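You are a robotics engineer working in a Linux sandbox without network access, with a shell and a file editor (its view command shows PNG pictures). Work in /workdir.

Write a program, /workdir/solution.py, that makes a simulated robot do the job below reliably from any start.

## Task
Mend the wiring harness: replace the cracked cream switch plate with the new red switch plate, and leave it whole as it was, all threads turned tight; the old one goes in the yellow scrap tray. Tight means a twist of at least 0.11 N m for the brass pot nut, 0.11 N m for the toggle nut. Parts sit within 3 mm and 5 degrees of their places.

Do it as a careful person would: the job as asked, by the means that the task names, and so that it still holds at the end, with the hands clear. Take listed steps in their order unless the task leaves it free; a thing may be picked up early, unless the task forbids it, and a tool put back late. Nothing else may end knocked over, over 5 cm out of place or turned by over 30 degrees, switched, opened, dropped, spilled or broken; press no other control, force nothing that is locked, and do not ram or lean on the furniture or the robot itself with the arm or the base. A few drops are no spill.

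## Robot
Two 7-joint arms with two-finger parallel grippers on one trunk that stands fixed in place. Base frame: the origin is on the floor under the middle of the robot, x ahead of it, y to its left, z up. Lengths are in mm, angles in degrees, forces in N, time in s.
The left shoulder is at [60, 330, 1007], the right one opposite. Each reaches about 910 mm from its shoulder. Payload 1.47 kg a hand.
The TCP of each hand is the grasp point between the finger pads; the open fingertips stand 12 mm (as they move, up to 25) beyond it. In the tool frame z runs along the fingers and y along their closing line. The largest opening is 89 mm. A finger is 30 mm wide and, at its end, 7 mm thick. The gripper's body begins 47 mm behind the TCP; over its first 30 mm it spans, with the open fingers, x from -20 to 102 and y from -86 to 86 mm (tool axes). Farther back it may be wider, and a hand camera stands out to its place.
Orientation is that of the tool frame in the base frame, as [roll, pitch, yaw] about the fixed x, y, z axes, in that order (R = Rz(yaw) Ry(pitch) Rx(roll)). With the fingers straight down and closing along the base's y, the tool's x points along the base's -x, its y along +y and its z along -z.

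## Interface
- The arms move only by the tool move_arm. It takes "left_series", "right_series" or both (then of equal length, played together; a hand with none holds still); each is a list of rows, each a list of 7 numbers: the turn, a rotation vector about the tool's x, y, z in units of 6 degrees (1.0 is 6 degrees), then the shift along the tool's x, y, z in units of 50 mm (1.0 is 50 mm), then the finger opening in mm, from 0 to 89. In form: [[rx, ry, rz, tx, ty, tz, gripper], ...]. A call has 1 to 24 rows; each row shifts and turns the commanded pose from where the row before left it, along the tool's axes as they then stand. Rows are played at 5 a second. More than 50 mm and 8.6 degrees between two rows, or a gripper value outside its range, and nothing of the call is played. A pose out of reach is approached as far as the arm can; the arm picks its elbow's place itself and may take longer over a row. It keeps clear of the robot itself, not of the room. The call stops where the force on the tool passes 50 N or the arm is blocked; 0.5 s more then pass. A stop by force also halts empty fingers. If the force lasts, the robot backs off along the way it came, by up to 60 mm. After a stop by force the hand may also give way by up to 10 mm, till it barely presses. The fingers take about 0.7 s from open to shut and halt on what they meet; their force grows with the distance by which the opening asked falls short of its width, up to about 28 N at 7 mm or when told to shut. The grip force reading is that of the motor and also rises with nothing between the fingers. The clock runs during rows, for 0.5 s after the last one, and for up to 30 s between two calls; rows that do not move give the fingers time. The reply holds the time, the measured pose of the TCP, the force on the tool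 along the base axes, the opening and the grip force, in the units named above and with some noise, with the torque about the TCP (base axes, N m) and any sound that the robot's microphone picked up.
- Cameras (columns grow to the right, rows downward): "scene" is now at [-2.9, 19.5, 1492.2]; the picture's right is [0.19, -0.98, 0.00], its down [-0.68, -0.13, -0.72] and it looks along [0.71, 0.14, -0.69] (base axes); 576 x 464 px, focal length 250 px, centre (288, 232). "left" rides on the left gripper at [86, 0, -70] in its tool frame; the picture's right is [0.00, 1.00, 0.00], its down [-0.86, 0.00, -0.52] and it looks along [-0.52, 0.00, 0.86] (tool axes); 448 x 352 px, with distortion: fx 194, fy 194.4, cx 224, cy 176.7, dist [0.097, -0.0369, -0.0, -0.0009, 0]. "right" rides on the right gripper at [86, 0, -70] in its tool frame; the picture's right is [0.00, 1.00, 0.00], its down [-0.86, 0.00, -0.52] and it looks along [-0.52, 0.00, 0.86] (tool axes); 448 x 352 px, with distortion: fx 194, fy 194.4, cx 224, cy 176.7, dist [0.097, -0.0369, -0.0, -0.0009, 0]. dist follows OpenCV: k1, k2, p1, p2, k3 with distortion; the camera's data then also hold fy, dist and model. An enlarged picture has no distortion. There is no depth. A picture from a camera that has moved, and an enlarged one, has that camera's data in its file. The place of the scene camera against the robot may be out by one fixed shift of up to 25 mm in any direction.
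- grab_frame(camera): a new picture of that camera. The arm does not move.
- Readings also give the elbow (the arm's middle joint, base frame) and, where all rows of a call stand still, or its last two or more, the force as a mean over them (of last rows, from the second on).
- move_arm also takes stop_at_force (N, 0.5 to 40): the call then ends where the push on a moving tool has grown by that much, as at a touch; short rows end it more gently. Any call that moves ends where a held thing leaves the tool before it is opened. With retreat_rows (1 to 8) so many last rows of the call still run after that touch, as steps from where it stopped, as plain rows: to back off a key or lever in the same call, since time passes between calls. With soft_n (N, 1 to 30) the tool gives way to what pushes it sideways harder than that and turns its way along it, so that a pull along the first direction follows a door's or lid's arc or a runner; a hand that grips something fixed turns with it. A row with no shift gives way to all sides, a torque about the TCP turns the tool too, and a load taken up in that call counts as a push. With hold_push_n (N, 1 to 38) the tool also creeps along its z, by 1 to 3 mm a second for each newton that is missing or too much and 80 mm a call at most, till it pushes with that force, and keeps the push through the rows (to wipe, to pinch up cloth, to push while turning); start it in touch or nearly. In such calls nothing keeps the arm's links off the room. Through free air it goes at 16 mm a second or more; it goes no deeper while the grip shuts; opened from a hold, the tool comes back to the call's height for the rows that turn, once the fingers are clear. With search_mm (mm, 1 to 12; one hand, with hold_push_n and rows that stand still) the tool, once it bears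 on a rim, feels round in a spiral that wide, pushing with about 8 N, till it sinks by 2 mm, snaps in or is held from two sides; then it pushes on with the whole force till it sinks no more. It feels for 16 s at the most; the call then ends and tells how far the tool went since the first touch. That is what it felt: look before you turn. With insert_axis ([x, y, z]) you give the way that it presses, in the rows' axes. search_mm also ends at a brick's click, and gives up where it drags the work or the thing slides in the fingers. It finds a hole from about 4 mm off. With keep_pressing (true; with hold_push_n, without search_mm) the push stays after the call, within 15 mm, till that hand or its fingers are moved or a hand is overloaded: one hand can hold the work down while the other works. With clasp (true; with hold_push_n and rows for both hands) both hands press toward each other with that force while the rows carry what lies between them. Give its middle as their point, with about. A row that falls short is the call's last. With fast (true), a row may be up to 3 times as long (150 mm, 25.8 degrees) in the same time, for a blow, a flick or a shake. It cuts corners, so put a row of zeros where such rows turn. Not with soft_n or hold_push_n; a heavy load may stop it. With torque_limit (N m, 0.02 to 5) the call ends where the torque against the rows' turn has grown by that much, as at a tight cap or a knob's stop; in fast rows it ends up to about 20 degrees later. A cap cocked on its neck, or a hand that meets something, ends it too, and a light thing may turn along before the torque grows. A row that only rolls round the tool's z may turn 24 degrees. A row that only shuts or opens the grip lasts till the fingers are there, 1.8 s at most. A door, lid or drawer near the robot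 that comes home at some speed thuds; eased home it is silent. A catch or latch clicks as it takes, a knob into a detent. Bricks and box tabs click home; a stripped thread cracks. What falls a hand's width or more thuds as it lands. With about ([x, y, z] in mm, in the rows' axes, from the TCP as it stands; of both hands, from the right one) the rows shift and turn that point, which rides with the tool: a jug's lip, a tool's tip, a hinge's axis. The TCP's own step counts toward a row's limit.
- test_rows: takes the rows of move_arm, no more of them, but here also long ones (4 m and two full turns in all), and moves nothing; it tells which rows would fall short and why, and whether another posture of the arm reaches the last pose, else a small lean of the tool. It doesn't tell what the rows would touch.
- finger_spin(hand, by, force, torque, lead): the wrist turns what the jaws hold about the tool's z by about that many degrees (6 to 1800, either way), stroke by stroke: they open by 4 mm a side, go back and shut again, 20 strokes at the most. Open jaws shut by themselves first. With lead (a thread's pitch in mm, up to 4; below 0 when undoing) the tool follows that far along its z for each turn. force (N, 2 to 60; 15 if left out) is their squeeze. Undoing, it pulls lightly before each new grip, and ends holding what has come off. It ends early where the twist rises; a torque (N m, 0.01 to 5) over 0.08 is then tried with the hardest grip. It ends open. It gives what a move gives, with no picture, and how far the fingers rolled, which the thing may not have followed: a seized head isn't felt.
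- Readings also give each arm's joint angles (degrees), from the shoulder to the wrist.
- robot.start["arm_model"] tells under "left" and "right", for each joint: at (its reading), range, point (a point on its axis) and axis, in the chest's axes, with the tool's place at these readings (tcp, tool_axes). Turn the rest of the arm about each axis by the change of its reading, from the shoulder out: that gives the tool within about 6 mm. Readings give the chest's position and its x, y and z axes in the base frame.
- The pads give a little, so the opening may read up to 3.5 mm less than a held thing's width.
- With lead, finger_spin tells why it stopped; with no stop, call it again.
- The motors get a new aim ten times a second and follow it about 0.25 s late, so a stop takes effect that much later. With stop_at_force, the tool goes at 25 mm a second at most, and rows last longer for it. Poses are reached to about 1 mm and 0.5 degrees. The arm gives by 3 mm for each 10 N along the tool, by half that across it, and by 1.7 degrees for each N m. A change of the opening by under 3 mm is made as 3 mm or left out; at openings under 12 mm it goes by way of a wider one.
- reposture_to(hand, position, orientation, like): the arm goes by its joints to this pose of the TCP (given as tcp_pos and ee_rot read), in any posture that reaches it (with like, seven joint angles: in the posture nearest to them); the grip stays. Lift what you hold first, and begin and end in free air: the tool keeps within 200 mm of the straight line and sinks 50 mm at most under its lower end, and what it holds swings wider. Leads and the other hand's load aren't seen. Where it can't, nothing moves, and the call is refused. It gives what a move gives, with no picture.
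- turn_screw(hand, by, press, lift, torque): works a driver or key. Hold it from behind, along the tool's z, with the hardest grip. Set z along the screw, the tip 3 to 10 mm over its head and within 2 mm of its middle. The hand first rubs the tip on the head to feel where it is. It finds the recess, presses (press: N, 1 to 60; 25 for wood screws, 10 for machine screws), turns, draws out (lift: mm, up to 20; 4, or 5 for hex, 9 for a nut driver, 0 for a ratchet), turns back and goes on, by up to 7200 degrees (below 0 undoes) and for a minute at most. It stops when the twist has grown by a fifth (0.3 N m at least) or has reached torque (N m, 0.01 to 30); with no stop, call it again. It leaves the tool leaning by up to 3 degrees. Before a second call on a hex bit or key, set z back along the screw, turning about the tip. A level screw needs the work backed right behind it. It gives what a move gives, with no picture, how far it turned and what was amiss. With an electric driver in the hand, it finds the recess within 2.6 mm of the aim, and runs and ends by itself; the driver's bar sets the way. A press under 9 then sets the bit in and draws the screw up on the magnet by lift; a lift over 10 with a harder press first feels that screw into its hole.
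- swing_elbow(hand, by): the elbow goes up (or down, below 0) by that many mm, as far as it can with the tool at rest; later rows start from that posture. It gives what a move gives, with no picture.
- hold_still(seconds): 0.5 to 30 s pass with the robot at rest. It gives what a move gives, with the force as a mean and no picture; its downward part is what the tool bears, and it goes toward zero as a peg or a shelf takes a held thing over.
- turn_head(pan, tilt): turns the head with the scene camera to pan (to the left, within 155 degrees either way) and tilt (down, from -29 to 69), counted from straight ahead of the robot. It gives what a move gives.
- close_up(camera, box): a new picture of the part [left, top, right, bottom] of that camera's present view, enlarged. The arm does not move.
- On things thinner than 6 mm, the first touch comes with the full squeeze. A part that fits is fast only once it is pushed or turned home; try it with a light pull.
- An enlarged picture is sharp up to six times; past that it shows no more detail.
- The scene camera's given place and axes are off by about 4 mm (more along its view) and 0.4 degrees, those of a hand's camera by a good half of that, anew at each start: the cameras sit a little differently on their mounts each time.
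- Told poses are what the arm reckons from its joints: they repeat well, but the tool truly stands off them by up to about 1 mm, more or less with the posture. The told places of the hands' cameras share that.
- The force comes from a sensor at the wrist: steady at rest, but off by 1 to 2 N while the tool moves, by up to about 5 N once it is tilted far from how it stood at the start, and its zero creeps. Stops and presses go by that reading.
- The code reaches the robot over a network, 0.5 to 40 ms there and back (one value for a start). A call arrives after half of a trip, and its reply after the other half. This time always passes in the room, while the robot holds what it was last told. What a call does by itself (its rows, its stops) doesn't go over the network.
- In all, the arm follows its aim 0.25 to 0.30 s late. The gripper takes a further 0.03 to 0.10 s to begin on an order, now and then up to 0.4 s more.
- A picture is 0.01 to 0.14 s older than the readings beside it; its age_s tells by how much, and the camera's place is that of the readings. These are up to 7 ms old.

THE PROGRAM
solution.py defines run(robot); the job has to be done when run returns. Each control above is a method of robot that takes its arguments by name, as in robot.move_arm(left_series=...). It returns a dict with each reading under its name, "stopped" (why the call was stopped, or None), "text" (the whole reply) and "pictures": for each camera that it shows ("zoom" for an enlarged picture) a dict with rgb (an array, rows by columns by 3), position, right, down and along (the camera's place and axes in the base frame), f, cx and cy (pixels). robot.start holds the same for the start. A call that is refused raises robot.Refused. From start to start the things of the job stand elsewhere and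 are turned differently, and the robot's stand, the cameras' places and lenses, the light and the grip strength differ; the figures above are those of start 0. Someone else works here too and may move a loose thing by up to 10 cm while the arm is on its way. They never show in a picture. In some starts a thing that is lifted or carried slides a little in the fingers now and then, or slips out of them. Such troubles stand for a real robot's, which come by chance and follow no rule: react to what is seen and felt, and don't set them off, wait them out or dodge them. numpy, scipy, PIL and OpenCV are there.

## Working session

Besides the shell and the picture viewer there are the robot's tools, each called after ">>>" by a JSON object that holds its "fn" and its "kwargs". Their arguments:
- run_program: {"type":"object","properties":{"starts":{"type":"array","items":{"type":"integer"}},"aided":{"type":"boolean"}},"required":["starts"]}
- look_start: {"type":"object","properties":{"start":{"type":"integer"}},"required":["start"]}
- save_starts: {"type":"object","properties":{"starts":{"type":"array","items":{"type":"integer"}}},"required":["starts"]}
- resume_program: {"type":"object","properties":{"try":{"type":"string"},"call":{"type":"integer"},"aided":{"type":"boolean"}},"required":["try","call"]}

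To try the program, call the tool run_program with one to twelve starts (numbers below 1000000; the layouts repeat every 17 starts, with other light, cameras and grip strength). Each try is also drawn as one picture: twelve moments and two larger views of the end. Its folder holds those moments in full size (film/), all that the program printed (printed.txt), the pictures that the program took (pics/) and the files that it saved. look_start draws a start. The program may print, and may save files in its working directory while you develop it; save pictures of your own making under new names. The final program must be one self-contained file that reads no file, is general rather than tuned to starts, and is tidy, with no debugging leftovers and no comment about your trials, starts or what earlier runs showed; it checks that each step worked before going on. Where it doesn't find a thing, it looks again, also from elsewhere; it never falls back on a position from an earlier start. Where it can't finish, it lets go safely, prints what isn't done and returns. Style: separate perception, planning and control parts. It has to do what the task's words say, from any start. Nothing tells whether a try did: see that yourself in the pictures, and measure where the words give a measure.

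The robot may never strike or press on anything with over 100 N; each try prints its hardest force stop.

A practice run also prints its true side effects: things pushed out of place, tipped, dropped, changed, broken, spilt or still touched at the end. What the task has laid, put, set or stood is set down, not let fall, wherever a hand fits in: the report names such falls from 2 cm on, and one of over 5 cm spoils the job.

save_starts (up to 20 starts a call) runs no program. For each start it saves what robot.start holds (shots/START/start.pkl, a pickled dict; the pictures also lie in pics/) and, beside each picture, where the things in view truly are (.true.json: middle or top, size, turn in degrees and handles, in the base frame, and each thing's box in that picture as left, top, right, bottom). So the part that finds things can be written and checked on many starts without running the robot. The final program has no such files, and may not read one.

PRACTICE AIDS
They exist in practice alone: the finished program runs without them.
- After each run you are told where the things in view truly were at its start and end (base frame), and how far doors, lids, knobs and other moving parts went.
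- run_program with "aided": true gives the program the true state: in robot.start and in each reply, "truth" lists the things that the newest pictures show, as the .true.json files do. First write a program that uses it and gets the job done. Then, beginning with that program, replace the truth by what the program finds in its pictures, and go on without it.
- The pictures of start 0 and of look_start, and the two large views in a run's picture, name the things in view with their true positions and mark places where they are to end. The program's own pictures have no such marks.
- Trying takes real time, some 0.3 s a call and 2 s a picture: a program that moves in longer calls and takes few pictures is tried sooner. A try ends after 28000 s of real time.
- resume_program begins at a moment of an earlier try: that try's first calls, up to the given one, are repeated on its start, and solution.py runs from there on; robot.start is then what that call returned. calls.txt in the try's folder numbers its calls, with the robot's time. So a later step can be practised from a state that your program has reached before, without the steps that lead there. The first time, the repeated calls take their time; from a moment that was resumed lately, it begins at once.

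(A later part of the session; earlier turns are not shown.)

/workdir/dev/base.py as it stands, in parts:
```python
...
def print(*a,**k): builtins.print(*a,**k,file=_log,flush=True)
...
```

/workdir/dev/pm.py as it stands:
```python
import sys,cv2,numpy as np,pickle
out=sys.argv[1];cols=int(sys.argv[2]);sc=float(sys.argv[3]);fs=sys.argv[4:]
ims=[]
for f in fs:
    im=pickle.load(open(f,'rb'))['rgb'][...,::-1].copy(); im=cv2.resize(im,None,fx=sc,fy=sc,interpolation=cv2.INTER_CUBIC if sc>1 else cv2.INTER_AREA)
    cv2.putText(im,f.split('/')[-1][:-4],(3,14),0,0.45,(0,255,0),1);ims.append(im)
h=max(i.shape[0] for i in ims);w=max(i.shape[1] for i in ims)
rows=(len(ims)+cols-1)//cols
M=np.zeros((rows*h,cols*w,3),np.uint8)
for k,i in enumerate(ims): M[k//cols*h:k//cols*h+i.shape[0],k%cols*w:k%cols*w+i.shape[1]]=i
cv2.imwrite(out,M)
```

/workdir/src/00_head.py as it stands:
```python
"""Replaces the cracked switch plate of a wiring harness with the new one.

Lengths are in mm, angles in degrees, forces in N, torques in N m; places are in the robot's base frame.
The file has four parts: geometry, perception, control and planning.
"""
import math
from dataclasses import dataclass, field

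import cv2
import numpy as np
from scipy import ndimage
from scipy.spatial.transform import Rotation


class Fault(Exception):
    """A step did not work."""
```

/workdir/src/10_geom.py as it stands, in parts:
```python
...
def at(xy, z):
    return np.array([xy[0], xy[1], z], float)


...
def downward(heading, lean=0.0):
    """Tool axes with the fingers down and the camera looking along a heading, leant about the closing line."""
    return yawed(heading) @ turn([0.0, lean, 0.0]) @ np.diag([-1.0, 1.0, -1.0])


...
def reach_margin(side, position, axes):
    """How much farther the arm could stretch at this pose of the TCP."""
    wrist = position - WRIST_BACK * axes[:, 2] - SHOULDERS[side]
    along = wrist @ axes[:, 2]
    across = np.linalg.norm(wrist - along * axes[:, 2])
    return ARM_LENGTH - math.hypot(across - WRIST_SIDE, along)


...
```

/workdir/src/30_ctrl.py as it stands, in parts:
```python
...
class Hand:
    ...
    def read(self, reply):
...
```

>>> {"fn": "run_program", "kwargs": {"starts": [12,4,10,16], "aided": true}}

```text
start 12: the program ran to its end; ended at 421 s after 273 calls; force stops 0; side effects: none; picture: runs/012_start12/film.png
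truly, at the start (base frame, mm): new red switch plate middle [652.0, -17.0, 916.0], turned -77.0 degrees; black dress washer middle [540.0, -10.0, 946.0], turned -90.0 degrees; black dress washer middle [540.0, -64.0, 946.0], turned -90.0 degrees; dome knob middle [540.0, -10.0, 964.0], turned -90.0 degrees; dome knob middle [540.0, -64.0, 964.0], turned -90.0 degrees; toggle nut middle [540.0, 46.0, 947.0], turned -90.0 degrees; cracked cream switch plate middle [540.0, -10.0, 943.0], turned -90.0 degrees; scrap top [624.0, 157.0, 904.0], turned -91.0 degrees; harness holder middle [540.0, -10.0, 935.0], turned -90.0 degrees; peg board middle [602.0, -188.0, 910.0], turned -90.0 degrees; yellow scrap tray middle [624.0, 157.0, 912.0], turned -91.0 degrees; plate rest middle [677.0, -12.0, 907.0], turned -77.0 degrees
truly, at the end (base frame, mm): new red switch plate middle [652.0, -17.0, 916.0], turned -77.0 degrees; black dress washer middle [630.0, -315.0, 902.0], turned -90.0 degrees; black dress washer middle [630.0, -270.0, 902.0], turned -103.0 degrees; brass pot nut middle [677.0, -167.0, 910.0], turned -113.0 degrees; dome knob middle [579.0, -271.0, 909.0], turned -90.0 degrees; dome knob middle [522.0, -270.0, 909.0], turned -90.0 degrees; toggle nut middle [631.0, -211.0, 911.0], turned -113.0 degrees; cracked cream switch plate middle [540.0, -10.0, 943.0], turned -90.0 degrees; scrap top [624.0, 157.0, 904.0], turned -91.0 degrees; harness holder middle [540.0, -10.0, 935.0], turned -90.0 degrees; plate rest middle [677.0, -12.0, 907.0], turned -77.0 degrees; yellow scrap tray middle [624.0, 157.0, 912.0], turned -91.0 degrees; peg board middle [602.0, -188.0, 910.0], turned -90.0 degrees; dull control plate middle [790.0, 80.0, 901.0], turned -95.0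 degrees; water beaker middle [850.0, -120.0, 960.0], turned -90.0 degrees; old bridge plate middle [790.0, -300.0, 906.0], turned -78.0 degrees

start 4: the program ran to its end; ended at 417 s after 269 calls; force stops 0; side effects: none; picture: runs/012_start4/film.png
truly, at the start (base frame, mm): new red switch plate middle [590.0, -75.0, 916.0], turned -78.0 degrees; black dress washer middle [490.0, -60.0, 946.0], turned -90.0 degrees; black dress washer middle [490.0, -114.0, 946.0], turned -90.0 degrees; dome knob middle [490.0, -60.0, 964.0], turned -90.0 degrees; dome knob middle [490.0, -114.0, 964.0], turned -90.0 degrees; toggle nut middle [490.0, -4.0, 947.0], turned -90.0 degrees; cracked cream switch plate middle [490.0, -60.0, 943.0], turned -90.0 degrees; scrap top [536.0, 127.0, 904.0], turned -77.0 degrees; yellow scrap tray middle [536.0, 127.0, 912.0], turned -77.0 degrees; harness holder middle [490.0, -60.0, 935.0], turned -90.0 degrees; peg board middle [552.0, -238.0, 910.0], turned -90.0 degrees; plate rest middle [616.0, -69.0, 907.0], turned -78.0 degrees
truly, at the end (base frame, mm): new red switch plate middle [590.0, -75.0, 916.0], turned -78.0 degrees; black dress washer middle [580.0, -365.0, 902.0], turned -91.0 degrees; black dress washer middle [580.0, -320.0, 902.0], turned -91.0 degrees; brass pot nut middle [628.0, -217.0, 910.0], turned -113.0 degrees; dome knob middle [531.0, -320.0, 909.0], turned -90.0 degrees; dome knob middle [470.0, -320.0, 909.0], turned -90.0 degrees; toggle nut middle [582.0, -261.0, 911.0], turned -113.0 degrees; cracked cream switch plate middle [490.0, -60.0, 943.0], turned -90.0 degrees; scrap top [536.0, 127.0, 904.0], turned -77.0 degrees; harness holder middle [490.0, -60.0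, 935.0], turned -90.0 degrees; plate rest middle [616.0, -69.0, 907.0], turned -78.0 degrees; peg board middle [552.0, -238.0, 910.0], turned -90.0 degrees; yellow scrap tray middle [536.0, 127.0, 912.0], turned -77.0 degrees; dull control plate middle [740.0, 30.0, 901.0], turned -95.0 degrees; water beaker middle [800.0, -170.0, 960.0], turned -90.0 degrees; old bridge plate middle [740.0, -350.0, 906.0], turned -78.0 degrees
truly, parts that move: cleaner start key slides from 0 (shut) to 2 (open) mm: -0 at the start, -0 to -0 on the way, -0 at the end

start 10: the program ran to its end; ended at 440 s after 280 calls; force stops 0; side effects: none; picture: runs/012_start10/film.png
truly, at the start (base frame, mm): new red switch plate middle [676.0, -65.0, 916.0], turned -91.0 degrees; black dress washer middle [540.0, -60.0, 946.0], turned -90.0 degrees; black dress washer middle [540.0, -114.0, 946.0], turned -90.0 degrees; brass pot nut middle [540.0, -60.0, 951.0], turned -90.0 degrees; dome knob middle [540.0, -60.0, 964.0], turned -90.0 degrees; brass pot nut middle [540.0, -114.0, 951.0], turned -90.0 degrees; dome knob middle [540.0, -114.0, 964.0], turned -90.0 degrees; toggle nut middle [540.0, -4.0, 947.0], turned -90.0 degrees; cracked cream switch plate middle [540.0, -60.0, 943.0], turned -90.0 degrees; scrap top [630.0, 130.0, 904.0], turned -100.0 degrees; harness holder middle [540.0, -60.0, 935.0], turned -90.0 degrees; peg board middle [602.0, -238.0, 910.0], turned -90.0 degrees; yellow scrap tray middle [630.0, 130.0, 912.0], turned -100.0 degrees
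truly, at the end (base frame, mm): new red switch plate middle [676.0, -65.0, 916.0], turned -91.0 degrees; black dress washer middle [630.0, -365.0, 902.0], turned -85.0 degrees; black dress washer middle [631.0, -319.0, 902.0], turned -82.0 degrees; brass pot nut middle [676.0, -215.0, 910.0], turned -112.0 degrees; dome knob middle [578.0, -319.0, 909.0], turned -90.0 degrees; brass pot nut middle [677.0, -259.0, 910.0], turned -112.0 degrees; dome knob middle [519.0, -319.0, 909.0], turned -90.0 degrees; toggle nut middle [631.0, -260.0, 911.0], turned -113.0 degrees; cracked cream switch plate middle [540.0, -60.0, 943.0], turned -90.0 degrees; scrap top [630.0, 130.0, 904.0], turned -100.0 degrees; harness holder middle [540.0, -60.0, 935.0], turned -90.0 degrees; plate rest middle [702.0, -65.0, 907.0], turned -91.0 degrees; peg board middle [602.0, -238.0, 910.0], turned -90.0 degrees; yellow scrap tray middle [630.0, 130.0, 912.0], turned -100.0 degrees; dull control plate middle [790.0, 30.0, 901.0], turned -95.0 degrees; water beaker middle [850.0, -170.0, 960.0], turned -90.0 degrees

start 16: the program ran to its end; ended at 422 s after 274 calls; force stops 0; side effects: none; picture: runs/012_start16/film.png
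truly, at the start (base frame, mm): new red switch plate middle [584.0, -115.0, 916.0], turned -90.0 degrees; black dress washer middle [490.0, -110.0, 946.0], turned -90.0 degrees; black dress washer middle [490.0, -164.0, 946.0], turned -90.0 degrees; brass pot nut middle [490.0, -110.0, 951.0], turned -90.0 degrees; dome knob middle [490.0, -110.0, 964.0], turned -90.0 degrees; brass pot nut middle [490.0, -164.0, 951.0], turned -90.0 degrees; dome knob middle [490.0, -164.0, 964.0], turned -90.0 degrees; toggle nut middle [490.0, -54.0, 947.0], turned -90.0 degrees; cracked cream switch plate middle [490.0, -110.0, 943.0], turned -90.0 degrees; scrap top [554.0, 76.0, 904.0], turned -85.0 degrees; yellow scrap tray middle [554.0, 76.0, 912.0], turned -85.0 degrees; harness holder middle [490.0, -110.0, 935.0], turned -90.0 degrees; peg board middle [552.0, -288.0, 910.0], turned -90.0 degrees; plate rest middle [610.0, -115.0, 907.0], turned -90.0 degrees
truly, at the end (base frame, mm): new red switch plate middle [584.0, -115.0, 916.0], turned -90.0 degrees; black dress washer middle [581.0, -415.0, 902.0], turned -92.0 degrees; black dress washer middle [581.0, -371.0, 902.0], turned -107.0 degrees; brass pot nut middle [627.0, -267.0, 910.0], turned -112.0 degrees; dome knob middle [531.0, -370.0, 909.0], turned -90.0 degrees; brass pot nut middle [627.0, -310.0, 910.0], turned -112.0 degrees; dome knob middle [471.0, -371.0, 909.0], turned -90.0 degrees; toggle nut middle [581.0, -310.0, 911.0], turned -113.0 degrees; cracked cream switch plate middle [490.0, -110.0, 943.0], turned -90.0 degrees; scrap top [554.0, 76.0, 904.0], turned -85.0 degrees; harness holder middle [490.0, -110.0, 935.0], turned -90.0 degrees; plate rest middle [610.0, -115.0, 907.0],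 turned -90.0 degrees; peg board middle [552.0, -288.0, 910.0], turned -90.0 degrees; yellow scrap tray middle [554.0, 76.0, 912.0], turned -85.0 degrees; dull control plate middle [740.0, -20.0, 901.0], turned -95.0 degrees; water beaker middle [800.0, -220.0, 960.0], turned -90.0 degrees
```

```bash
cd /workdir && ls runs/012_start12 && grep -c . runs/012_start12/log.txt && sed -n 1,45p runs/012_start12/log.txt | cut -c1-200
```

```text
calls.txt
film
film.png
log.txt
p0003.pkl
p0084.pkl
p0087.pkl
p0091.pkl
p0149.pkl
p0152.pkl
p0156.pkl
p0163.pkl
p0165.pkl
p0216.pkl
p0219.pkl
p0223.pkl
p0236.pkl
p0248.pkl
p0255.pkl
p0257.pkl
p0259.pkl
p0261.pkl
p0263.pkl
p0265.pkl
p0267.pkl
p0269.pkl
p0271.pkl
pics
printed.txt
solution.py
387
1 l6  t2 [299.3, 330.0, 1199.8] [-179.6, -0.1, -134.8] j7 -108.8 F [0.2, 0.2, 0.0] Tz 0.0 op 88.8 0.1
     TRUTH domkno[540,-10,964]/-90/0 domkno[540,-64,964]/-90/0 drewas[540,-10,946]/-90/0 drewas[540,-64,946]/-90/0 harhol[540,-10,935]/-90/0 pegboa[602,-188,910]/-90/0 plares[677,-12,907]/-77/0 swipla
2 r12  t5 [540.4, -64.8, 1040.1] [-179.9, 0.1, 89.8] j7 -65.1 F [0.1, 0.4, -0.7] Tz -0.01 op 31.7 0.1
     TRUTH scrtra[624,157,912]/-91/0
3 pic right
     TRUTH potnut[540,-64,951]/-90/0
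4 r1  t6 [540.4, -63.5, 1005.9] [-179.9, 0.0, 89.9] j7 -65.2 F [0.1, 0.4, -0.4] Tz -0.01 op 31.7 0.1
5 r3  t7 [539.7, -63.8, 999.8] [-179.9, 0.1, 89.9] j7 -65.3 F [-0.1, -0.1, -0.4] Tz 0.0 op 31.7 0.0
6 r4  t8 [540.7, -63.9, 1000.0] [-179.9, 0.1, 89.9] j7 -65.3 F [0.3, -0.2, 0.1] Tz -0.01 op 31.7 0.1
7 r4  t9 [539.6, -63.8, 1000.4] [-179.9, 0.1, 89.9] j7 -65.2 F [0.4, 0.3, -0.3] Tz 0.0 op 31.7 0.0
8 r4  t11 [539.7, -64.2, 1000.2] [179.8, -0.2, 90.2] j7 -65.5 F [0.2, -0.1, 0.1] Tz 0.0 op 31.7 0.1
9 r2  t12 [540.3, -64.4, 982.2] [179.9, -0.2, 90.2] j7 -65.8 F [0.2, 0.0, -0.2] Tz 0.01 op 31.7 0.1
10 r1  t13 [539.9, -64.4, 982.3] [179.9, -0.2, 90.2] j7 -65.7 F [0.2, 0.0, -0.1] Tz 0.01 op 18.8 27.3
11 r4  t14 [540.5, -64.7, 1000.1] [179.9, -0.2, 90.2] j7 -66.2 F [0.4, -0.1, -0.3] Tz 0.0 op 18.8 28.2
     >> heard: pop
     TRUTH domkno[540,-64,982]/-90/0
12 r1  t15 [540.1, -64.9, 1005.4] [179.9, -0.2, 90.2] j7 -66.1 F [0.2, -0.1, -0.4] Tz 0.0 op 18.8 27.9
     TRUTH domkno[540,-65,987]/-90/0
13 r6  t16 [521.0, -270.5, 1004.0] [179.9, -0.2, 90.2] j7 -81.8 F [0.3, 0.1, -0.3] Tz 0.01 op 18.8 27.6
     TRUTH domkno[521,-270,986]/-90/0
14 r2  t18 [521.8, -270.0, 934.4] [179.8, -0.2, 90.2] j7 -83.6 F [0.0, -0.2, -0.6] Tz 0.0 op 18.8 27.5
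     TRUTH domkno[522,-270,916]/-90/0
15 r20 {'stop_at_force': 2.0} t20 [521.4, -269.9, 926.9] [179.9, -0.2, 90.2] j7 -83.9 F [0.4, -0.2, 0.3] Tz 0.0 op 18.8 27.9
     >> stopped in row 9 (right hand): touch
     TRUTH domkno[522,-270,909]/-90/0
16 r1  t21 [521.4, -269.9, 926.9] [179.9, -0.2, 90.2] j7 -83.9 F [0.3, -0.2, 0.2] Tz 0.0 op 32.0 0.2
17 r2  t22 [520.6, -270.8, 1005.0] [179.8, -0.2, 90.2] j7 -81.7 F [0.4, 0.2, -0.3] Tz 0.0 op 32.0 0.0
18 r7  t24 [540.1, -10.3, 1006.9] [179.9, -0.1, 90.1] j7 -61.2 F [0.2, -0.3, -0.3] Tz -0.01 op 32.0 0.0
19 r3  t25 [540.3, -10.3, 1001.8] [179.9, -0.2, 90.2] j7 -61.4 F [0.1, 0.2, -0.1] Tz 0.0 op 32.0 0.0
20 r4  t26 [540.1, -10.4, 999.8] [179.9, -0.1, 90.2] j7 -61.4 F [0.4, -0.2, 0.0] Tz 0.0 op 32.0 0.1
21 r4  t28 [540.2, -10.4, 999.8] [179.9, -0.1, 90.2] j7 -61.4 F [0.1, -0.1, -0.3] Tz 0.0 op 32.0 0.1
22 r4  t29 [539.8, -9.7, 999.9] [179.9, -0.1, 89.7] j7 -60.8 F [0.5, 0.1, -0.2] Tz 0.0 op 32.0 0.1
23 r2  t30 [539.3, -9.5, 983.0] [179.9, -0.2, 89.7] j7 -60.8 F [-0.2, 0.0, -0.1] Tz 0.0 op 32.0 0.1
24 r1  t31 [539.8, -9.5, 983.0] [179.8, -0.2, 89.7] j7 -60.8 F [2.2, 0.9, 0.1] Tz 0.0 op 18.8 28.0
25 r4  t32 [540.2, -9.6, 999.8] [180.0, 0.0, 89.7] j7 -60.7 F [0.2, 0.0, -0.4] Tz -0.01 op 18.8 27.8
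     >> heard: pop
     TRUTH domkno[540,-10,981]/-90/0
26 r1  t33 [540.3, -9.6, 1004.6] [180.0, 0.0, 89.7] j7 -60.7 F [0.4, -0.2, -0.4] Tz 0.0 op 18.8 28.4
     TRUTH domkno[540,-10,986]/-90/0
27 r7  t35 [578.4, -269.3, 1004.9] [180.0, -0.1, 89.8] j7 -86.6 F [0.1, -0.4, -0.4] Tz 0.01 op 18.8 28.0
     TRUTH domkno[578,-270,986]/-90/0
28 r2  t36 [578.7, -269.3, 935.2] [179.9, -0.1, 89.7] j7 -88.7 F [0.3, 0.1, 0.0] Tz -0.01 op 18.8 27.9
     TRUTH domkno[579,-270,916]/-90/0
29 r20 {'stop_at_force': 2.0} t38 [578.4, -270.1, 927.9] [180.0, -0.1, 89.7] j7 -88.9 F [0.5, 0.1, 0.0] Tz 0.0 op 18.8 27.6
     >> stopped in row 10 (right hand): touch
```

View /workdir/runs/012_start12/film.png

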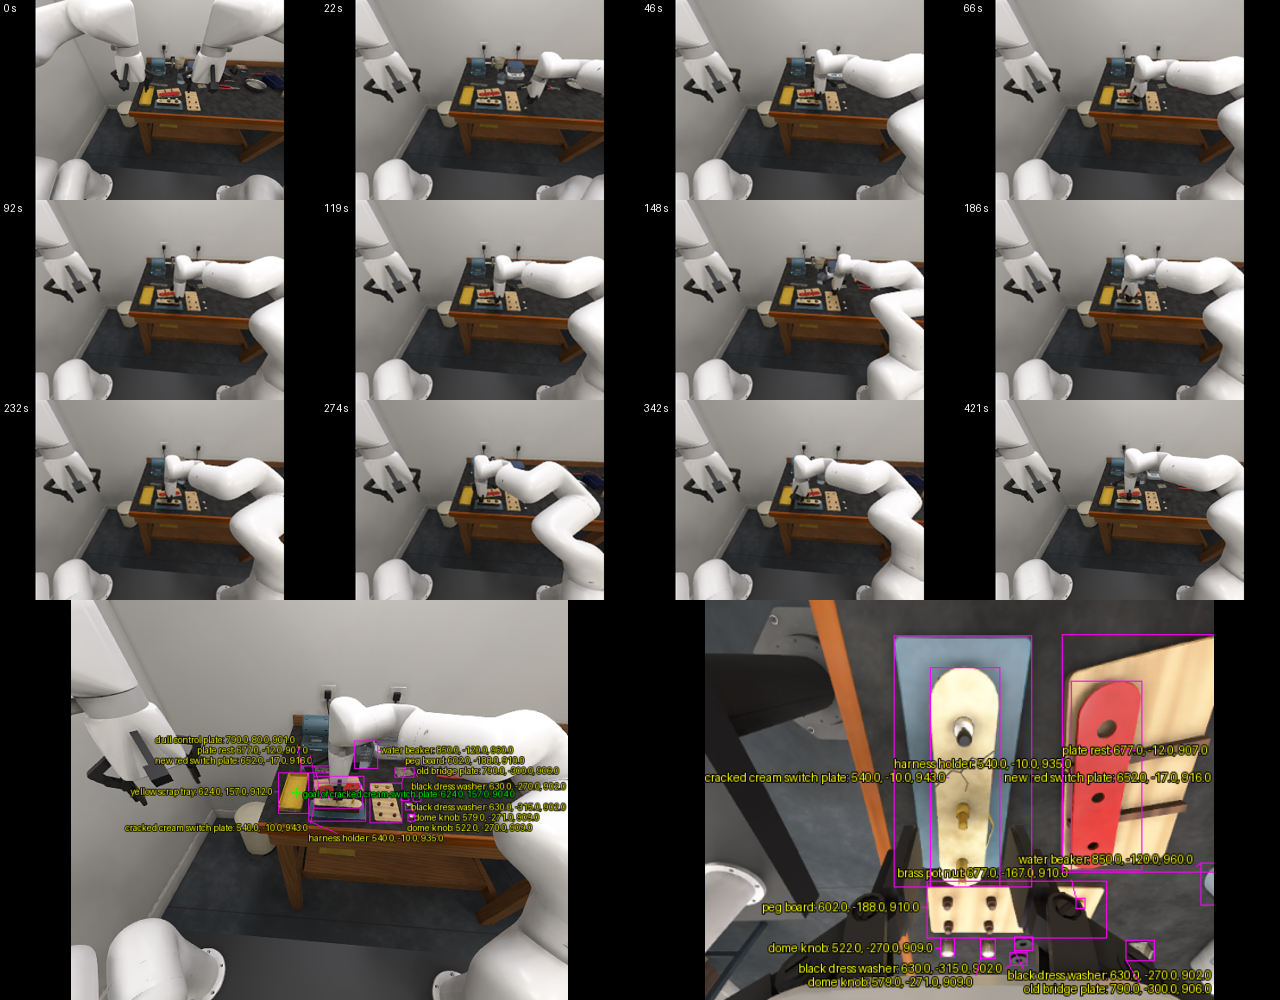

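```bash
cd /workdir && python3 dev/pm.py /tmp/m.png 4 0.85 runs/012_start12/p0{084,087,091,149,163,165,216,219,223,236,248,255}.pkl && python3 dev/pm.py /tmp/m2.png 3 1.0 runs/012_start12/p0{255,257,259,261,263,265,267,269,271}.pkl; sed -n 48,135p runs/012_start12/log.txt | cut -c1-170 | grep -v TRUTH | awk 'NR<14 || NR>42'
```

```text
31 r2  t41 [578.5, -270.3, 1004.1] [180.0, 0.0, 89.7] j7 -87.1 F [0.2, 0.0, 0.0] Tz 0.0 op 32.0 0.1
32 r22  t46 [539.8, -64.1, 1003.9] [180.0, -0.1, -81.2] j7 103.1 F [0.3, 0.3, -0.3] Tz 0.0 op 25.1 0.0
33 r3  t48 [539.2, -63.7, 979.4] [-180.0, -0.1, -81.0] j7 102.7 F [0.4, -0.1, -0.3] Tz 0.0 op 25.1 0.2
34 r4  t49 [540.3, -63.5, 978.5] [179.9, -0.1, -81.0] j7 102.5 F [0.4, 0.1, -0.5] Tz 0.01 op 25.1 0.1
35 r4  t51 [539.5, -64.4, 979.1] [179.9, -0.1, -81.0] j7 102.6 F [-0.1, 0.0, -0.6] Tz 0.0 op 25.1 0.1
36 r4  t52 [539.6, -63.6, 979.4] [179.9, -0.1, -81.0] j7 102.6 F [0.4, 0.1, -0.2] Tz 0.0 op 25.1 0.0
37 r11 {'stop_at_force': 2.0} t54 [539.8, -63.7, 972.3] [179.9, -0.1, -81.0] j7 102.5 F [0.0, 0.0, 0.2] Tz 0.0 op 25.1 0.5
     >> stopped in row 10 (right hand): touch
38 r1  t55 [539.7, -63.7, 973.4] [179.9, -0.1, -81.0] j7 102.5 F [0.5, 0.1, 0.0] Tz 0.0 op 25.1 0.1
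39 r1  t56 [539.8, -63.3, 974.0] [180.0, 0.5, -81.0] j7 102.2 F [0.0, 0.8, 1.3] Tz 0.02 op 16.8 27.9
40 r10  t59 [539.7, -64.2, 974.1] [180.0, 0.0, 144.0] j7 -116.5 F [0.2, -0.5, -0.4] Tz 0.02 op 15.5 28.0
41 r1  t60 [539.7, -64.1, 974.1] [180.0, 0.0, 144.0] j7 -116.5 F [0.3, -0.3, -0.6] Tz -0.01 op 24.8 0.0
42 r10  t62 [540.3, -63.6, 973.6] [-179.8, 0.2, -81.4] j7 103.0 F [0.4, 0.4, -0.6] Tz 0.01 op 24.8 0.1
72 r10  t115 [540.1, -65.0, 974.1] [179.9, 0.1, 144.1] j7 -116.0 F [0.2, -2.4, 0.0] Tz -0.01 op 15.5 27.6
73 r1  t116 [539.8, -63.8, 974.6] [179.9, 0.1, 143.8] j7 -115.6 F [0.8, -0.2, -0.1] Tz 0.0 op 24.8 0.0
74 r10  t119 [540.1, -62.8, 973.3] [-179.9, 0.2, -81.2] j7 103.9 F [0.3, 0.2, -0.4] Tz -0.01 op 24.8 0.0
75 r1  t120 [539.5, -63.9, 973.8] [-179.9, 0.2, -81.1] j7 103.8 F [-2.2, 0.2, 1.9] Tz 0.0 op 15.5 27.9
76 r10  t122 [540.3, -64.7, 974.4] [179.8, 0.1, 144.0] j7 -115.9 F [0.5, -2.0, -0.2] Tz 0.0 op 15.5 28.2
77 r1  t123 [540.2, -63.5, 974.2] [179.8, 0.1, 143.9] j7 -115.8 F [0.5, -0.1, -0.4] Tz 0.0 op 24.8 0.1
78 r10  t126 [539.7, -63.7, 973.2] [-179.8, 0.1, -81.4] j7 104.9 F [0.2, 0.2, -0.5] Tz 0.0 op 24.8 0.2
79 r1  t127 [539.5, -63.6, 973.9] [-179.8, 0.1, -81.4] j7 104.9 F [0.4, 0.2, 1.1] Tz 0.0 op 15.5 27.3
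80 r10  t129 [540.3, -64.7, 974.0] [180.0, 0.1, 144.1] j7 -116.1 F [0.8, -2.3, 0.0] Tz 0.0 op 15.5 27.7
81 r1  t130 [540.1, -63.6, 973.8] [-180.0, 0.0, 143.6] j7 -115.5 F [0.4, -0.2, -0.3] Tz -0.01 op 24.8 0.0
82 r10  t133 [540.4, -63.7, 973.2] [-179.8, 0.2, -81.2] j7 104.5 F [0.2, 0.3, 0.8] Tz 0.0 op 24.8 0.2
83 r6  t135 [539.6, -64.0, 973.6] [-180.0, -0.2, 53.9] j7 -27.6 F [0.7, -0.3, -0.3] Tz 0.0 op 24.8 0.0
84 pic right
85 r1  t135 [539.7, -63.7, 976.6] [180.0, -0.2, 53.7] j7 -27.4 F [0.2, -0.3, -0.2] Tz 0.01 op 24.8 0.1
86 r1  t136 [539.8, -63.9, 976.5] [-180.0, -0.2, 53.6] j7 -27.4 F [0.3, -1.0, -0.3] Tz 0.0 op 15.5 27.8
87 pic right
88 r8 {'stop_at_force': 4} t138 [540.3, -63.7, 984.3] [-180.0, -0.3, 53.6] j7 -27.3 F [0.3, 0.4, -0.3] Tz 0.0 op 15.5 27.9
89 r5  t140 [539.9, -64.0, 1003.8] [-179.9, -0.2, 53.6] j7 -27.2 F [0.6, 0.1, -0.5] Tz 0.0 op 15.5 28.2
90 r2  t141 [539.7, -63.5, 1004.7] [180.0, -0.2, 89.8] j7 -62.5 F [0.5, -0.1, -0.1] Tz 0.0 op 15.5 27.8
```

View /tmp/m.png

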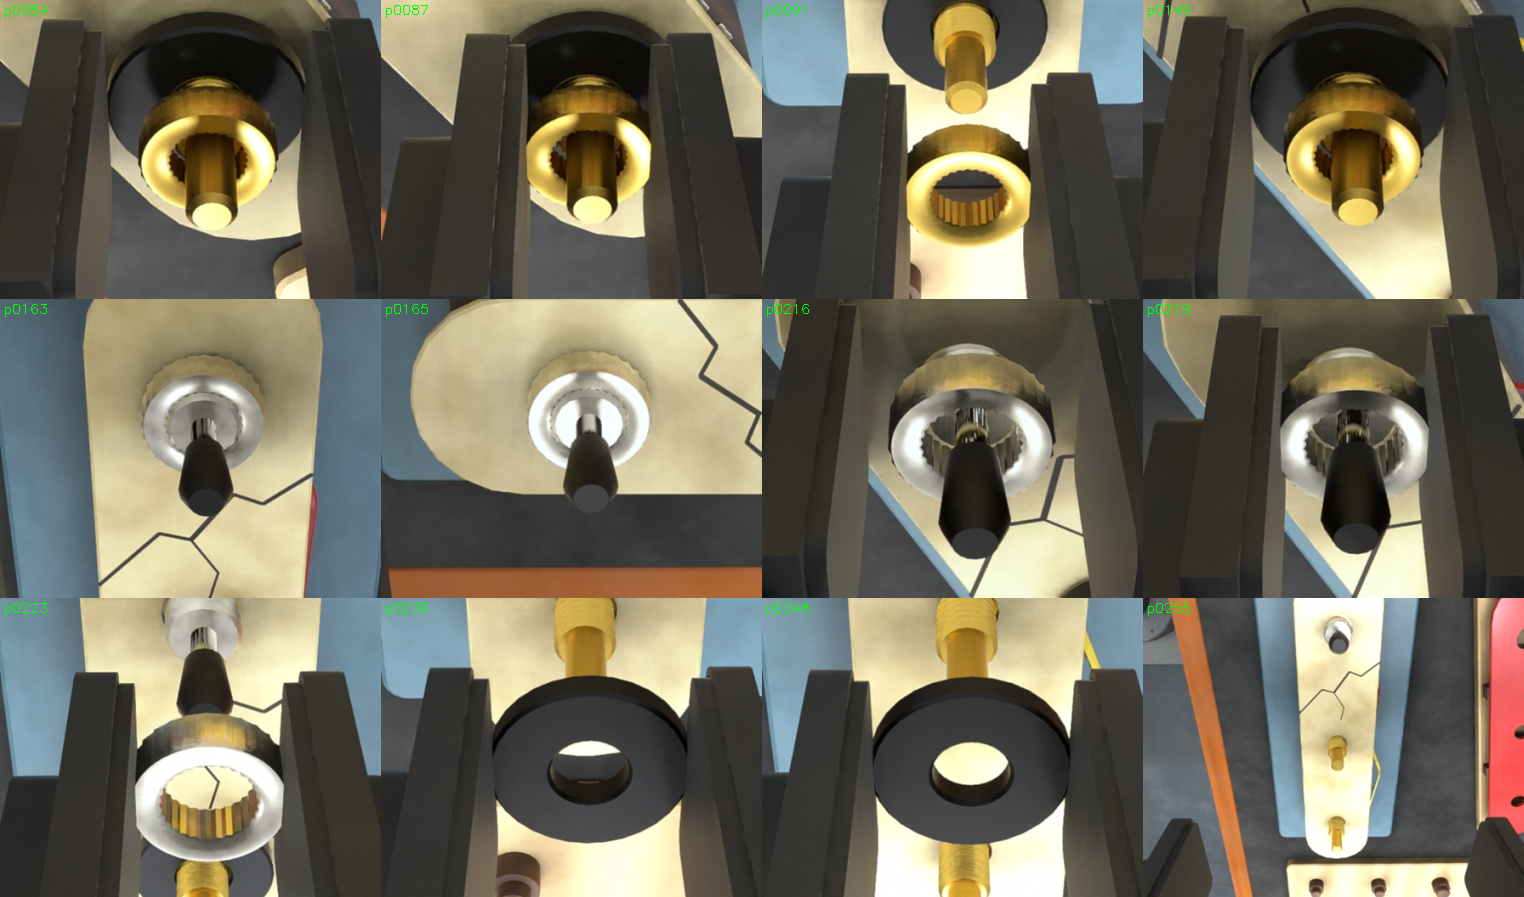

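View /tmp/m2.png

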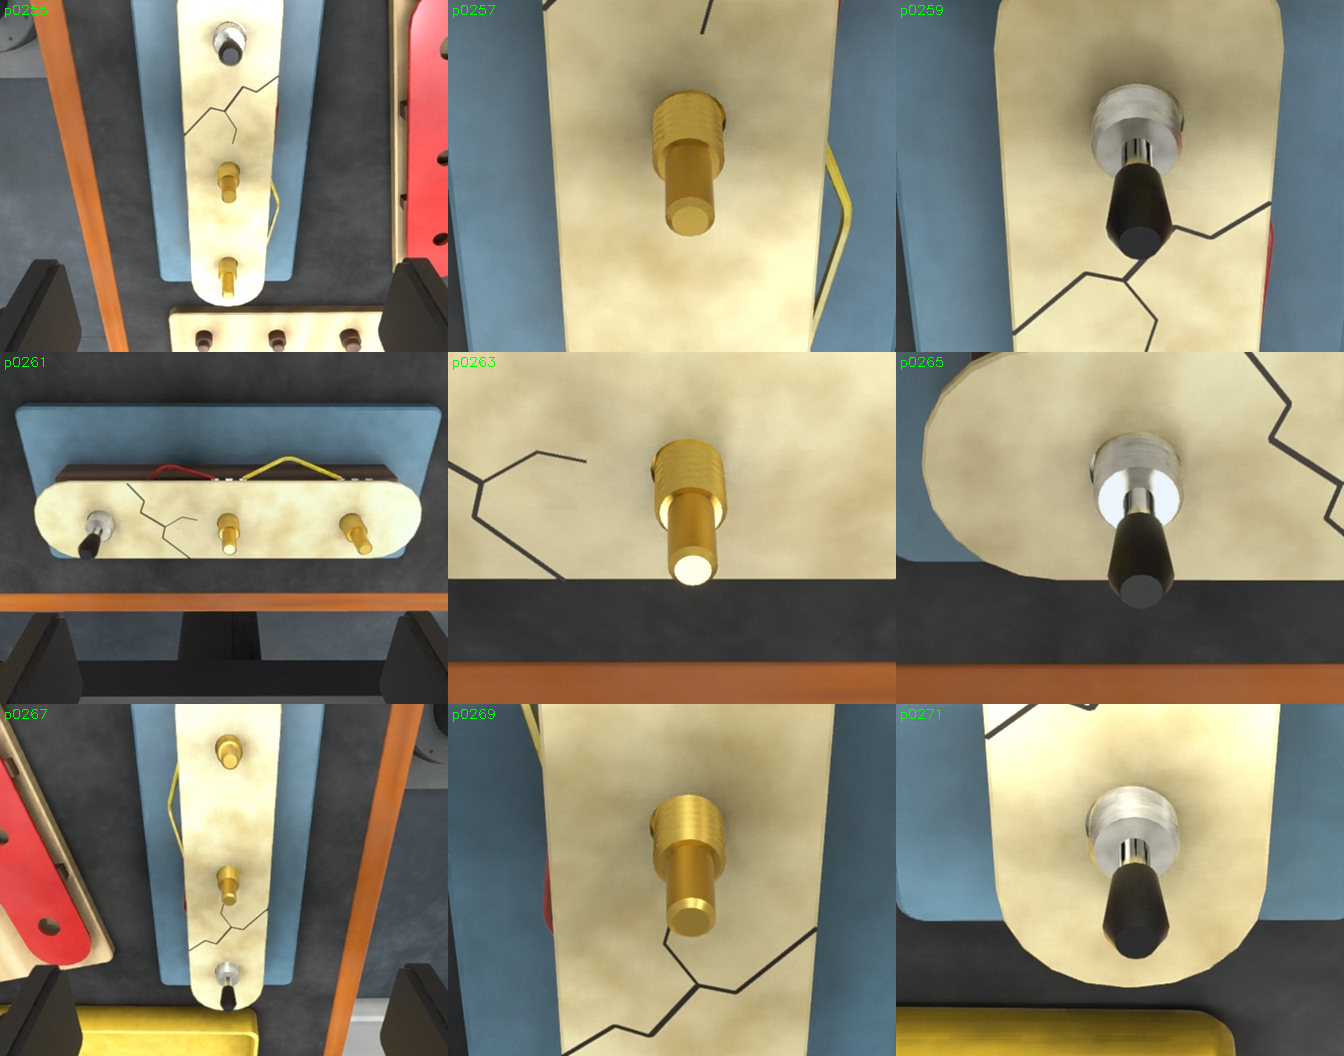

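```bash
cd /workdir; sed -n '/^163 pic/,$p' runs/012_start12/log.txt | cut -c1-150 | grep -E 'TRUTH|>>|^(16[6-9]|17[0-9]|21[4-9]|22[0-9]|23[0-9]) ' | head -90; for s in 4 10 16; do echo == $s; grep '>>' runs/012_start$s/log.txt | sed 's/row [0-9]*//' | sort | uniq -c; done
```

```text
166 r4  t261 [539.7, 46.0, 1005.4] [-179.9, 0.2, -72.2] j7 100.7 F [-0.1, -0.4, -0.2] Tz 0.0 op 28.1 0.0
167 r3  t262 [538.8, 45.7, 975.0] [-179.9, 0.2, -71.9] j7 100.1 F [0.1, 0.0, -0.5] Tz -0.01 op 28.1 0.1
168 r4  t264 [540.1, 45.9, 975.5] [179.9, -0.3, -71.9] j7 100.2 F [0.4, -0.2, -0.3] Tz -0.01 op 28.1 0.1
169 r11 {'stop_at_force': 2.0} t266 [540.6, 46.2, 969.6] [179.9, -0.3, -71.9] j7 100.1 F [0.1, -0.1, 0.2] Tz -0.02 op 28.1 0.1
     >> stopped in row 9 (right hand): touch
     TRUTH drewas[540,-64,947]/-102/0
170 r1  t267 [540.6, 46.4, 970.2] [179.9, -0.3, -71.9] j7 100.1 F [0.0, 0.0, -0.3] Tz -0.01 op 28.1 0.0
     TRUTH drewas[540,-64,946]/-102/0
171 r1  t268 [539.8, 46.0, 970.7] [179.8, -0.3, -71.7] j7 100.0 F [-2.7, -1.4, 0.4] Tz 0.08 op 18.8 28.2
172 r10  t270 [540.8, 45.2, 970.9] [-179.8, 0.1, 153.0] j7 -113.6 F [-0.1, -2.3, -0.6] Tz 0.01 op 18.5 27.9
     TRUTH tognut[540,46,948]/130/0
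173 r1  t271 [540.6, 46.4, 971.1] [-179.8, 0.1, 153.0] j7 -113.5 F [-0.3, 0.0, -0.2] Tz -0.01 op 27.7 0.0
174 r10  t274 [540.6, 46.1, 970.6] [179.9, 0.1, -72.3] j7 100.8 F [0.2, -0.7, -0.8] Tz -0.01 op 27.7 0.2
175 r1  t275 [540.0, 46.1, 970.6] [179.7, 0.1, -72.3] j7 100.8 F [-0.8, -0.7, -0.9] Tz -0.03 op 18.5 27.9
176 r10  t277 [540.5, 45.3, 971.0] [-179.8, 0.3, 153.1] j7 -113.9 F [-0.3, -2.8, -0.6] Tz -0.01 op 18.5 27.5
     TRUTH tognut[540,46,949]/-5/0
177 r1  t278 [540.4, 46.2, 971.6] [-179.8, 0.3, 153.1] j7 -113.9 F [0.3, -0.1, -0.3] Tz -0.01 op 27.7 0.1
178 r10  t281 [540.7, 46.2, 969.7] [179.7, -0.3, -72.4] j7 100.6 F [0.1, -0.1, -0.9] Tz -0.01 op 27.7 0.2
179 r1  t282 [539.9, 46.3, 970.4] [179.6, -0.2, -72.3] j7 100.6 F [-2.3, -1.5, 0.7] Tz -0.01 op 18.5 27.5
     TRUTH tognut[540,46,949]/-140/0
     TRUTH tognut[540,46,950]/85/0
     TRUTH tognut[540,46,951]/-50/0
     TRUTH drewas[540,-64,946]/-103/0
     TRUTH tognut[540,46,951]/175/0
     TRUTH tognut[540,46,952]/40/0
     TRUTH tognut[540,46,952]/-95/0
     TRUTH tognut[540,46,953]/130/0
     TRUTH tognut[540,46,954]/-5/1
     TRUTH tognut[540,46,953]/-5/0
     TRUTH tognut[540,46,953]/-5/1
     TRUTH tognut[540,46,955]/-140/1
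     TRUTH tognut[540,46,953]/-140/0
214 r10  t346 [540.1, 45.8, 970.3] [179.8, 0.2, -71.9] j7 100.5 F [-0.2, -0.6, -0.4] Tz -0.01 op 27.7 0.1
215 r6  t347 [540.4, 46.3, 969.9] [179.9, 0.0, 63.0] j7 -27.9 F [0.2, -0.2, -0.5] Tz -0.01 op 27.7 0.0
     TRUTH drewas[540,-10,946]/-90/0
216 pic right
217 r1  t348 [540.3, 46.0, 973.5] [180.0, 0.0, 62.8] j7 -27.7 F [0.2, -0.7, -0.6] Tz 0.0 op 27.7 0.0
218 r1  t349 [540.3, 46.0, 973.5] [180.0, 0.0, 62.8] j7 -27.7 F [0.2, -0.4, -0.5] Tz 0.01 op 18.5 28.4
219 pic right
220 r8 {'stop_at_force': 4} t351 [540.1, 45.7, 980.7] [179.9, -0.1, 62.8] j7 -27.6 F [0.0, -0.2, -0.5] Tz -0.01 op 18.5 27.9
     TRUTH tognut[540,46,961]/-140/0
221 r5  t353 [540.4, 46.0, 1004.3] [180.0, 0.0, 62.8] j7 -27.4 F [-0.1, -0.9, -0.5] Tz -0.02 op 18.5 27.6
     TRUTH tognut[540,46,984]/-140/0
222 r2  t354 [540.1, 46.2, 1004.4] [-179.8, 0.0, 89.8] j7 -53.3 F [-0.3, -0.7, -1.0] Tz -0.02 op 18.5 28.1
     TRUTH tognut[540,46,984]/-113/0
223 pic right
224 r7  t356 [631.7, -210.2, 999.5] [-179.9, 0.1, 89.7] j7 -81.4 F [-0.1, -0.5, -0.4] Tz -0.01 op 18.5 27.8
     TRUTH tognut[632,-210,979]/-113/0
225 r2  t357 [632.0, -210.5, 945.2] [-179.9, 0.0, 89.7] j7 -81.7 F [0.5, -0.7, 0.0] Tz -0.01 op 18.5 27.8
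     TRUTH tognut[632,-211,925]/-113/0
226 r24 {'stop_at_force': 2.0} t360 [631.5, -210.6, 933.3] [-179.9, 0.0, 89.7] j7 -81.8 F [0.6, -0.4, -0.2] Tz 0.0 op 18.5 27.9
     >> stopped in row 14 (right hand): touch
     TRUTH tognut[631,-211,913]/-113/0
227 r1  t361 [631.5, -210.6, 933.3] [-179.9, 0.0, 89.7] j7 -81.8 F [0.5, -0.7, -0.4] Tz -0.01 op 29.7 0.0
     TRUTH tognut[631,-211,911]/-113/0
228 r2  t362 [631.0, -210.2, 999.0] [-179.9, 0.0, 89.7] j7 -81.1 F [0.2, -0.5, -1.0] Tz -0.02 op 29.7 0.1
229 r5  t364 [539.9, -63.6, 1003.3] [180.0, 0.2, 89.9] j7 -62.0 F [-0.1, -0.3, -0.2] Tz -0.01 op 33.7 0.1
230 r3  t365 [539.7, -64.2, 974.6] [-179.9, 0.2, 89.9] j7 -62.0 F [0.3, -0.2, -0.2] Tz -0.01 op 33.7 0.1
231 r4  t366 [539.9, -64.1, 974.6] [-179.9, 0.2, 89.9] j7 -62.0 F [-0.1, -0.7, -0.8] Tz -0.01 op 33.7 0.0
232 r15 {'stop_at_force': 2.0} t368 [540.4, -63.8, 969.1] [-179.9, 0.2, 89.9] j7 -62.1 F [-0.3, -0.9, 0.1] Tz -0.01 op 33.7 0.1
     >> stopped in row 9 (right hand): touch
233 r1  t369 [540.4, -63.9, 970.1] [-179.9, 0.2, 89.9] j7 -62.0 F [0.0, -0.4, -0.5] Tz 0.0 op 33.7 0.1
234 r1  t370 [540.4, -63.9, 970.3] [-179.9, 0.2, 89.9] j7 -62.1 F [-0.3, -0.6, -0.4] Tz -0.01 op 25.1 28.1
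235 r7  t372 [540.1, -63.9, 1003.0] [-179.9, 0.2, 89.9] j7 -61.9 F [0.3, -0.4, -0.6] Tz -0.01 op 25.1 28.6
     TRUTH drewas[540,-64,979]/-103/0
236 pic right
237 r6  t374 [630.2, -269.2, 999.9] [-179.9, 0.1, 90.0] j7 -86.7 F [-0.1, -0.6, -0.3] Tz -0.01 op 25.1 27.8
     TRUTH drewas[630,-269,976]/-103/0
238 r2  t375 [630.6, -270.2, 935.8] [180.0, 0.1, 89.9] j7 -87.0 F [0.0, -0.6, -0.6] Tz -0.01 op 25.1 27.7
     TRUTH drewas[630,-270,912]/-103/0
239 r20 {'stop_at_force': 2.0} t378 [630.2, -269.6, 925.7] [-179.9, 0.2, 89.9] j7 -86.9 F [0.1, -0.3, 0.0] Tz -0.01 op 25.1 28.3
     >> stopped in row 12 (right hand): touch
     TRUTH drewas[630,-270,902]/-103/0
     >> stopped in row 8 (right hand): touch
     TRUTH drewas[540,-10,947]/-90/0
     TRUTH drewas[540,-10,946]/-90/0
     TRUTH drewas[540,-10,979]/-90/0
     TRUTH drewas[629,-315,976]/-90/0
     TRUTH drewas[630,-315,911]/-90/0
     >> stopped in row 11 (right hand): touch
     TRUTH drewas[630,-315,902]/-90/0
== 4
      2      >> heard: pop
     12      >> stopped in  (right hand): touch
== 10
      2      >> heard: pop
     12      >> stopped in  (right hand): touch
== 16
      2      >> heard: pop
     12      >> stopped in  (right hand): touch
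```

```bash
cd /workdir && cat > dev/reach.py <<'E'
import json,sys
exec(open('src/00_head.py').read()+open('src/10_geom.py').read())
def things(s):
    T={}
    for c in ['scene','left','right']:
        for t in json.load(open(f'shots/{s}/pics/000_{c}.true.json'))['things']:
            if 'centre' in t: T[t['name']]=t
    return T
for s in range(17):
    T=things(s)
    g=lambda n:(np.array(T[n]['centre']),T[n]['yaw']) if n in T else (None,None)
    H,_=g('harness holder');R,ry=g('new red switch plate');Y,yy=g('yellow scrap tray')
    out=f'{s} H{H[:2]} R{None if R is None else R[:2]} {ry} Y{Y[:2]} {yy}'
    if R is not None:
      for side in('left','right'):
        best=[]
        for lean in (0,15,30,45):
            m=max(min(reach_margin(side,at(R,z),downward(ry,sg*lean)) for z in (935,)) for sg in(1,-1))
            m2=max(reach_margin(side,at(H,1000),downward(-90,sg*lean)) for sg in(1,-1))
            best.append('%d/%d'%(m,m2))
        out+=f' {side[0]}:'+' '.join(best)
    print(out)
E
python3 dev/reach.py
```

```text
0 H[590. -10.] R[706.   0.] -79.0 Y[636. 183.] -88.0 l:-23/45 16/81 53/115 82/145 r:-23/55 -5/89 8/122 19/150
1 H[440. -10.] R[553. -14.] -85.0 Y[529. 167.] -83.0 l:95/153 137/197 175/240 206/277 r:110/164 140/207 166/248 187/284
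2 H[ 540. -110.] R[ 648. -107.] -97.0 Y[600.  82.] -87.0 l:-30/25 1/71 30/113 52/150 r:69/137 99/164 126/190 146/213
3 H[590. -10.] R[708.  18.] -94.0 Y[664. 187.] -84.0 l:-17/45 6/81 26/115 42/145 r:-33/55 1/89 32/122 57/150
4 H[490. -60.] R[590. -75.] -78.0 Y[536. 127.] -77.0 l:32/90 82/135 128/178 165/215 r:107/155 122/190 134/223 142/253
5 H[ 540. -110.] R[ 656. -102.] -100.0 Y[598.  76.] -104.0 l:-33/25 -5/71 19/113 39/150 r:60/137 93/164 123/190 147/213Traceback (most recent call last):
  File "/workdir/dev/reach.py", line 13, in <module>
    out=f'{s} H{H[:2]} R{None if R is None else R[:2]} {ry} Y{Y[:2]} {yy}'
                ~^^^^
TypeError: 'NoneType' object is not subscriptable
```

```bash
cd /workdir && sed -i "s/H,_=g('harness holder');/H,_=g('harness holder');H=g('cracked cream switch plate')[0] if H is None else H;H=np.array({6:(640,-60,935),9:(640,-10,935),11:(590,-60,935),14:(590,-160,935)}[s]) if H is None else H;/; s/Y{Y\[:2\]}/Y{None if Y is None else Y[:2]}/" dev/reach.py && python3 dev/reach.py | tail -11
```

```text
6 H[640. -60.] R[744. -71.] -83.0 YNone None l:-88/-18 -49/18 -13/53 15/83 r:-29/36 -14/64 -2/90 6/113
7 H[ 490. -110.] R[ 584. -108.] -92.0 Y[542.  75.] -91.0 l:17/58 57/106 93/152 122/191 r:125/176 153/206 176/234 194/259
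8 H[ 540. -110.] R[ 641. -113.] -101.0 Y[613.  74.] -83.0 l:-28/25 0/71 25/113 45/150 r:77/137 111/164 141/190 165/213
9 H[640. -10.] R[726.  -8.] -94.0 Y[683. 174.] -84.0 l:-44/6 -19/40 2/71 19/99 r:-37/15 -4/47 23/77 46/103
10 H[540. -60.] R[676. -65.] -91.0 Y[630. 130.] -100.0 l:-29/55 4/98 35/138 59/172 r:29/117 55/149 79/180 96/207
11 H[590. -60.] R[703. -54.] -78.0 Y[682. 133.] -86.0 l:-46/19 -1/59 38/96 71/128 r:1/77 13/107 22/136 29/160
12 H[540. -10.] R[652. -17.] -77.0 Y[624. 157.] -91.0 l:14/83 59/121 100/158 133/190 r:30/93 46/130 59/165 69/196
13 H[ 440. -110.] R[ 554. -119.] -80.0 Y[505.  73.] -93.0 l:32/89 84/140 132/188 170/231 r:155/213 169/246 180/277 187/305
14 H[ 590. -160.] R[ 709. -159.] -93.0 YNone None l:-108/-39 -71/5 -38/48 -12/84 r:28/111 48/131 64/150 76/166
15 H[490.  40.] R[611.  51.] -93.0 Y[548. 230.] -100.0 l:79/145 106/182 128/217 145/249 r:29/102 70/145 106/187 134/223
16 H[ 490. -110.] R[ 584. -115.] -90.0 Y[554.  76.] -85.0 l:12/58 55/106 93/152 124/191 r:128/176 152/206 173/234 189/259
```

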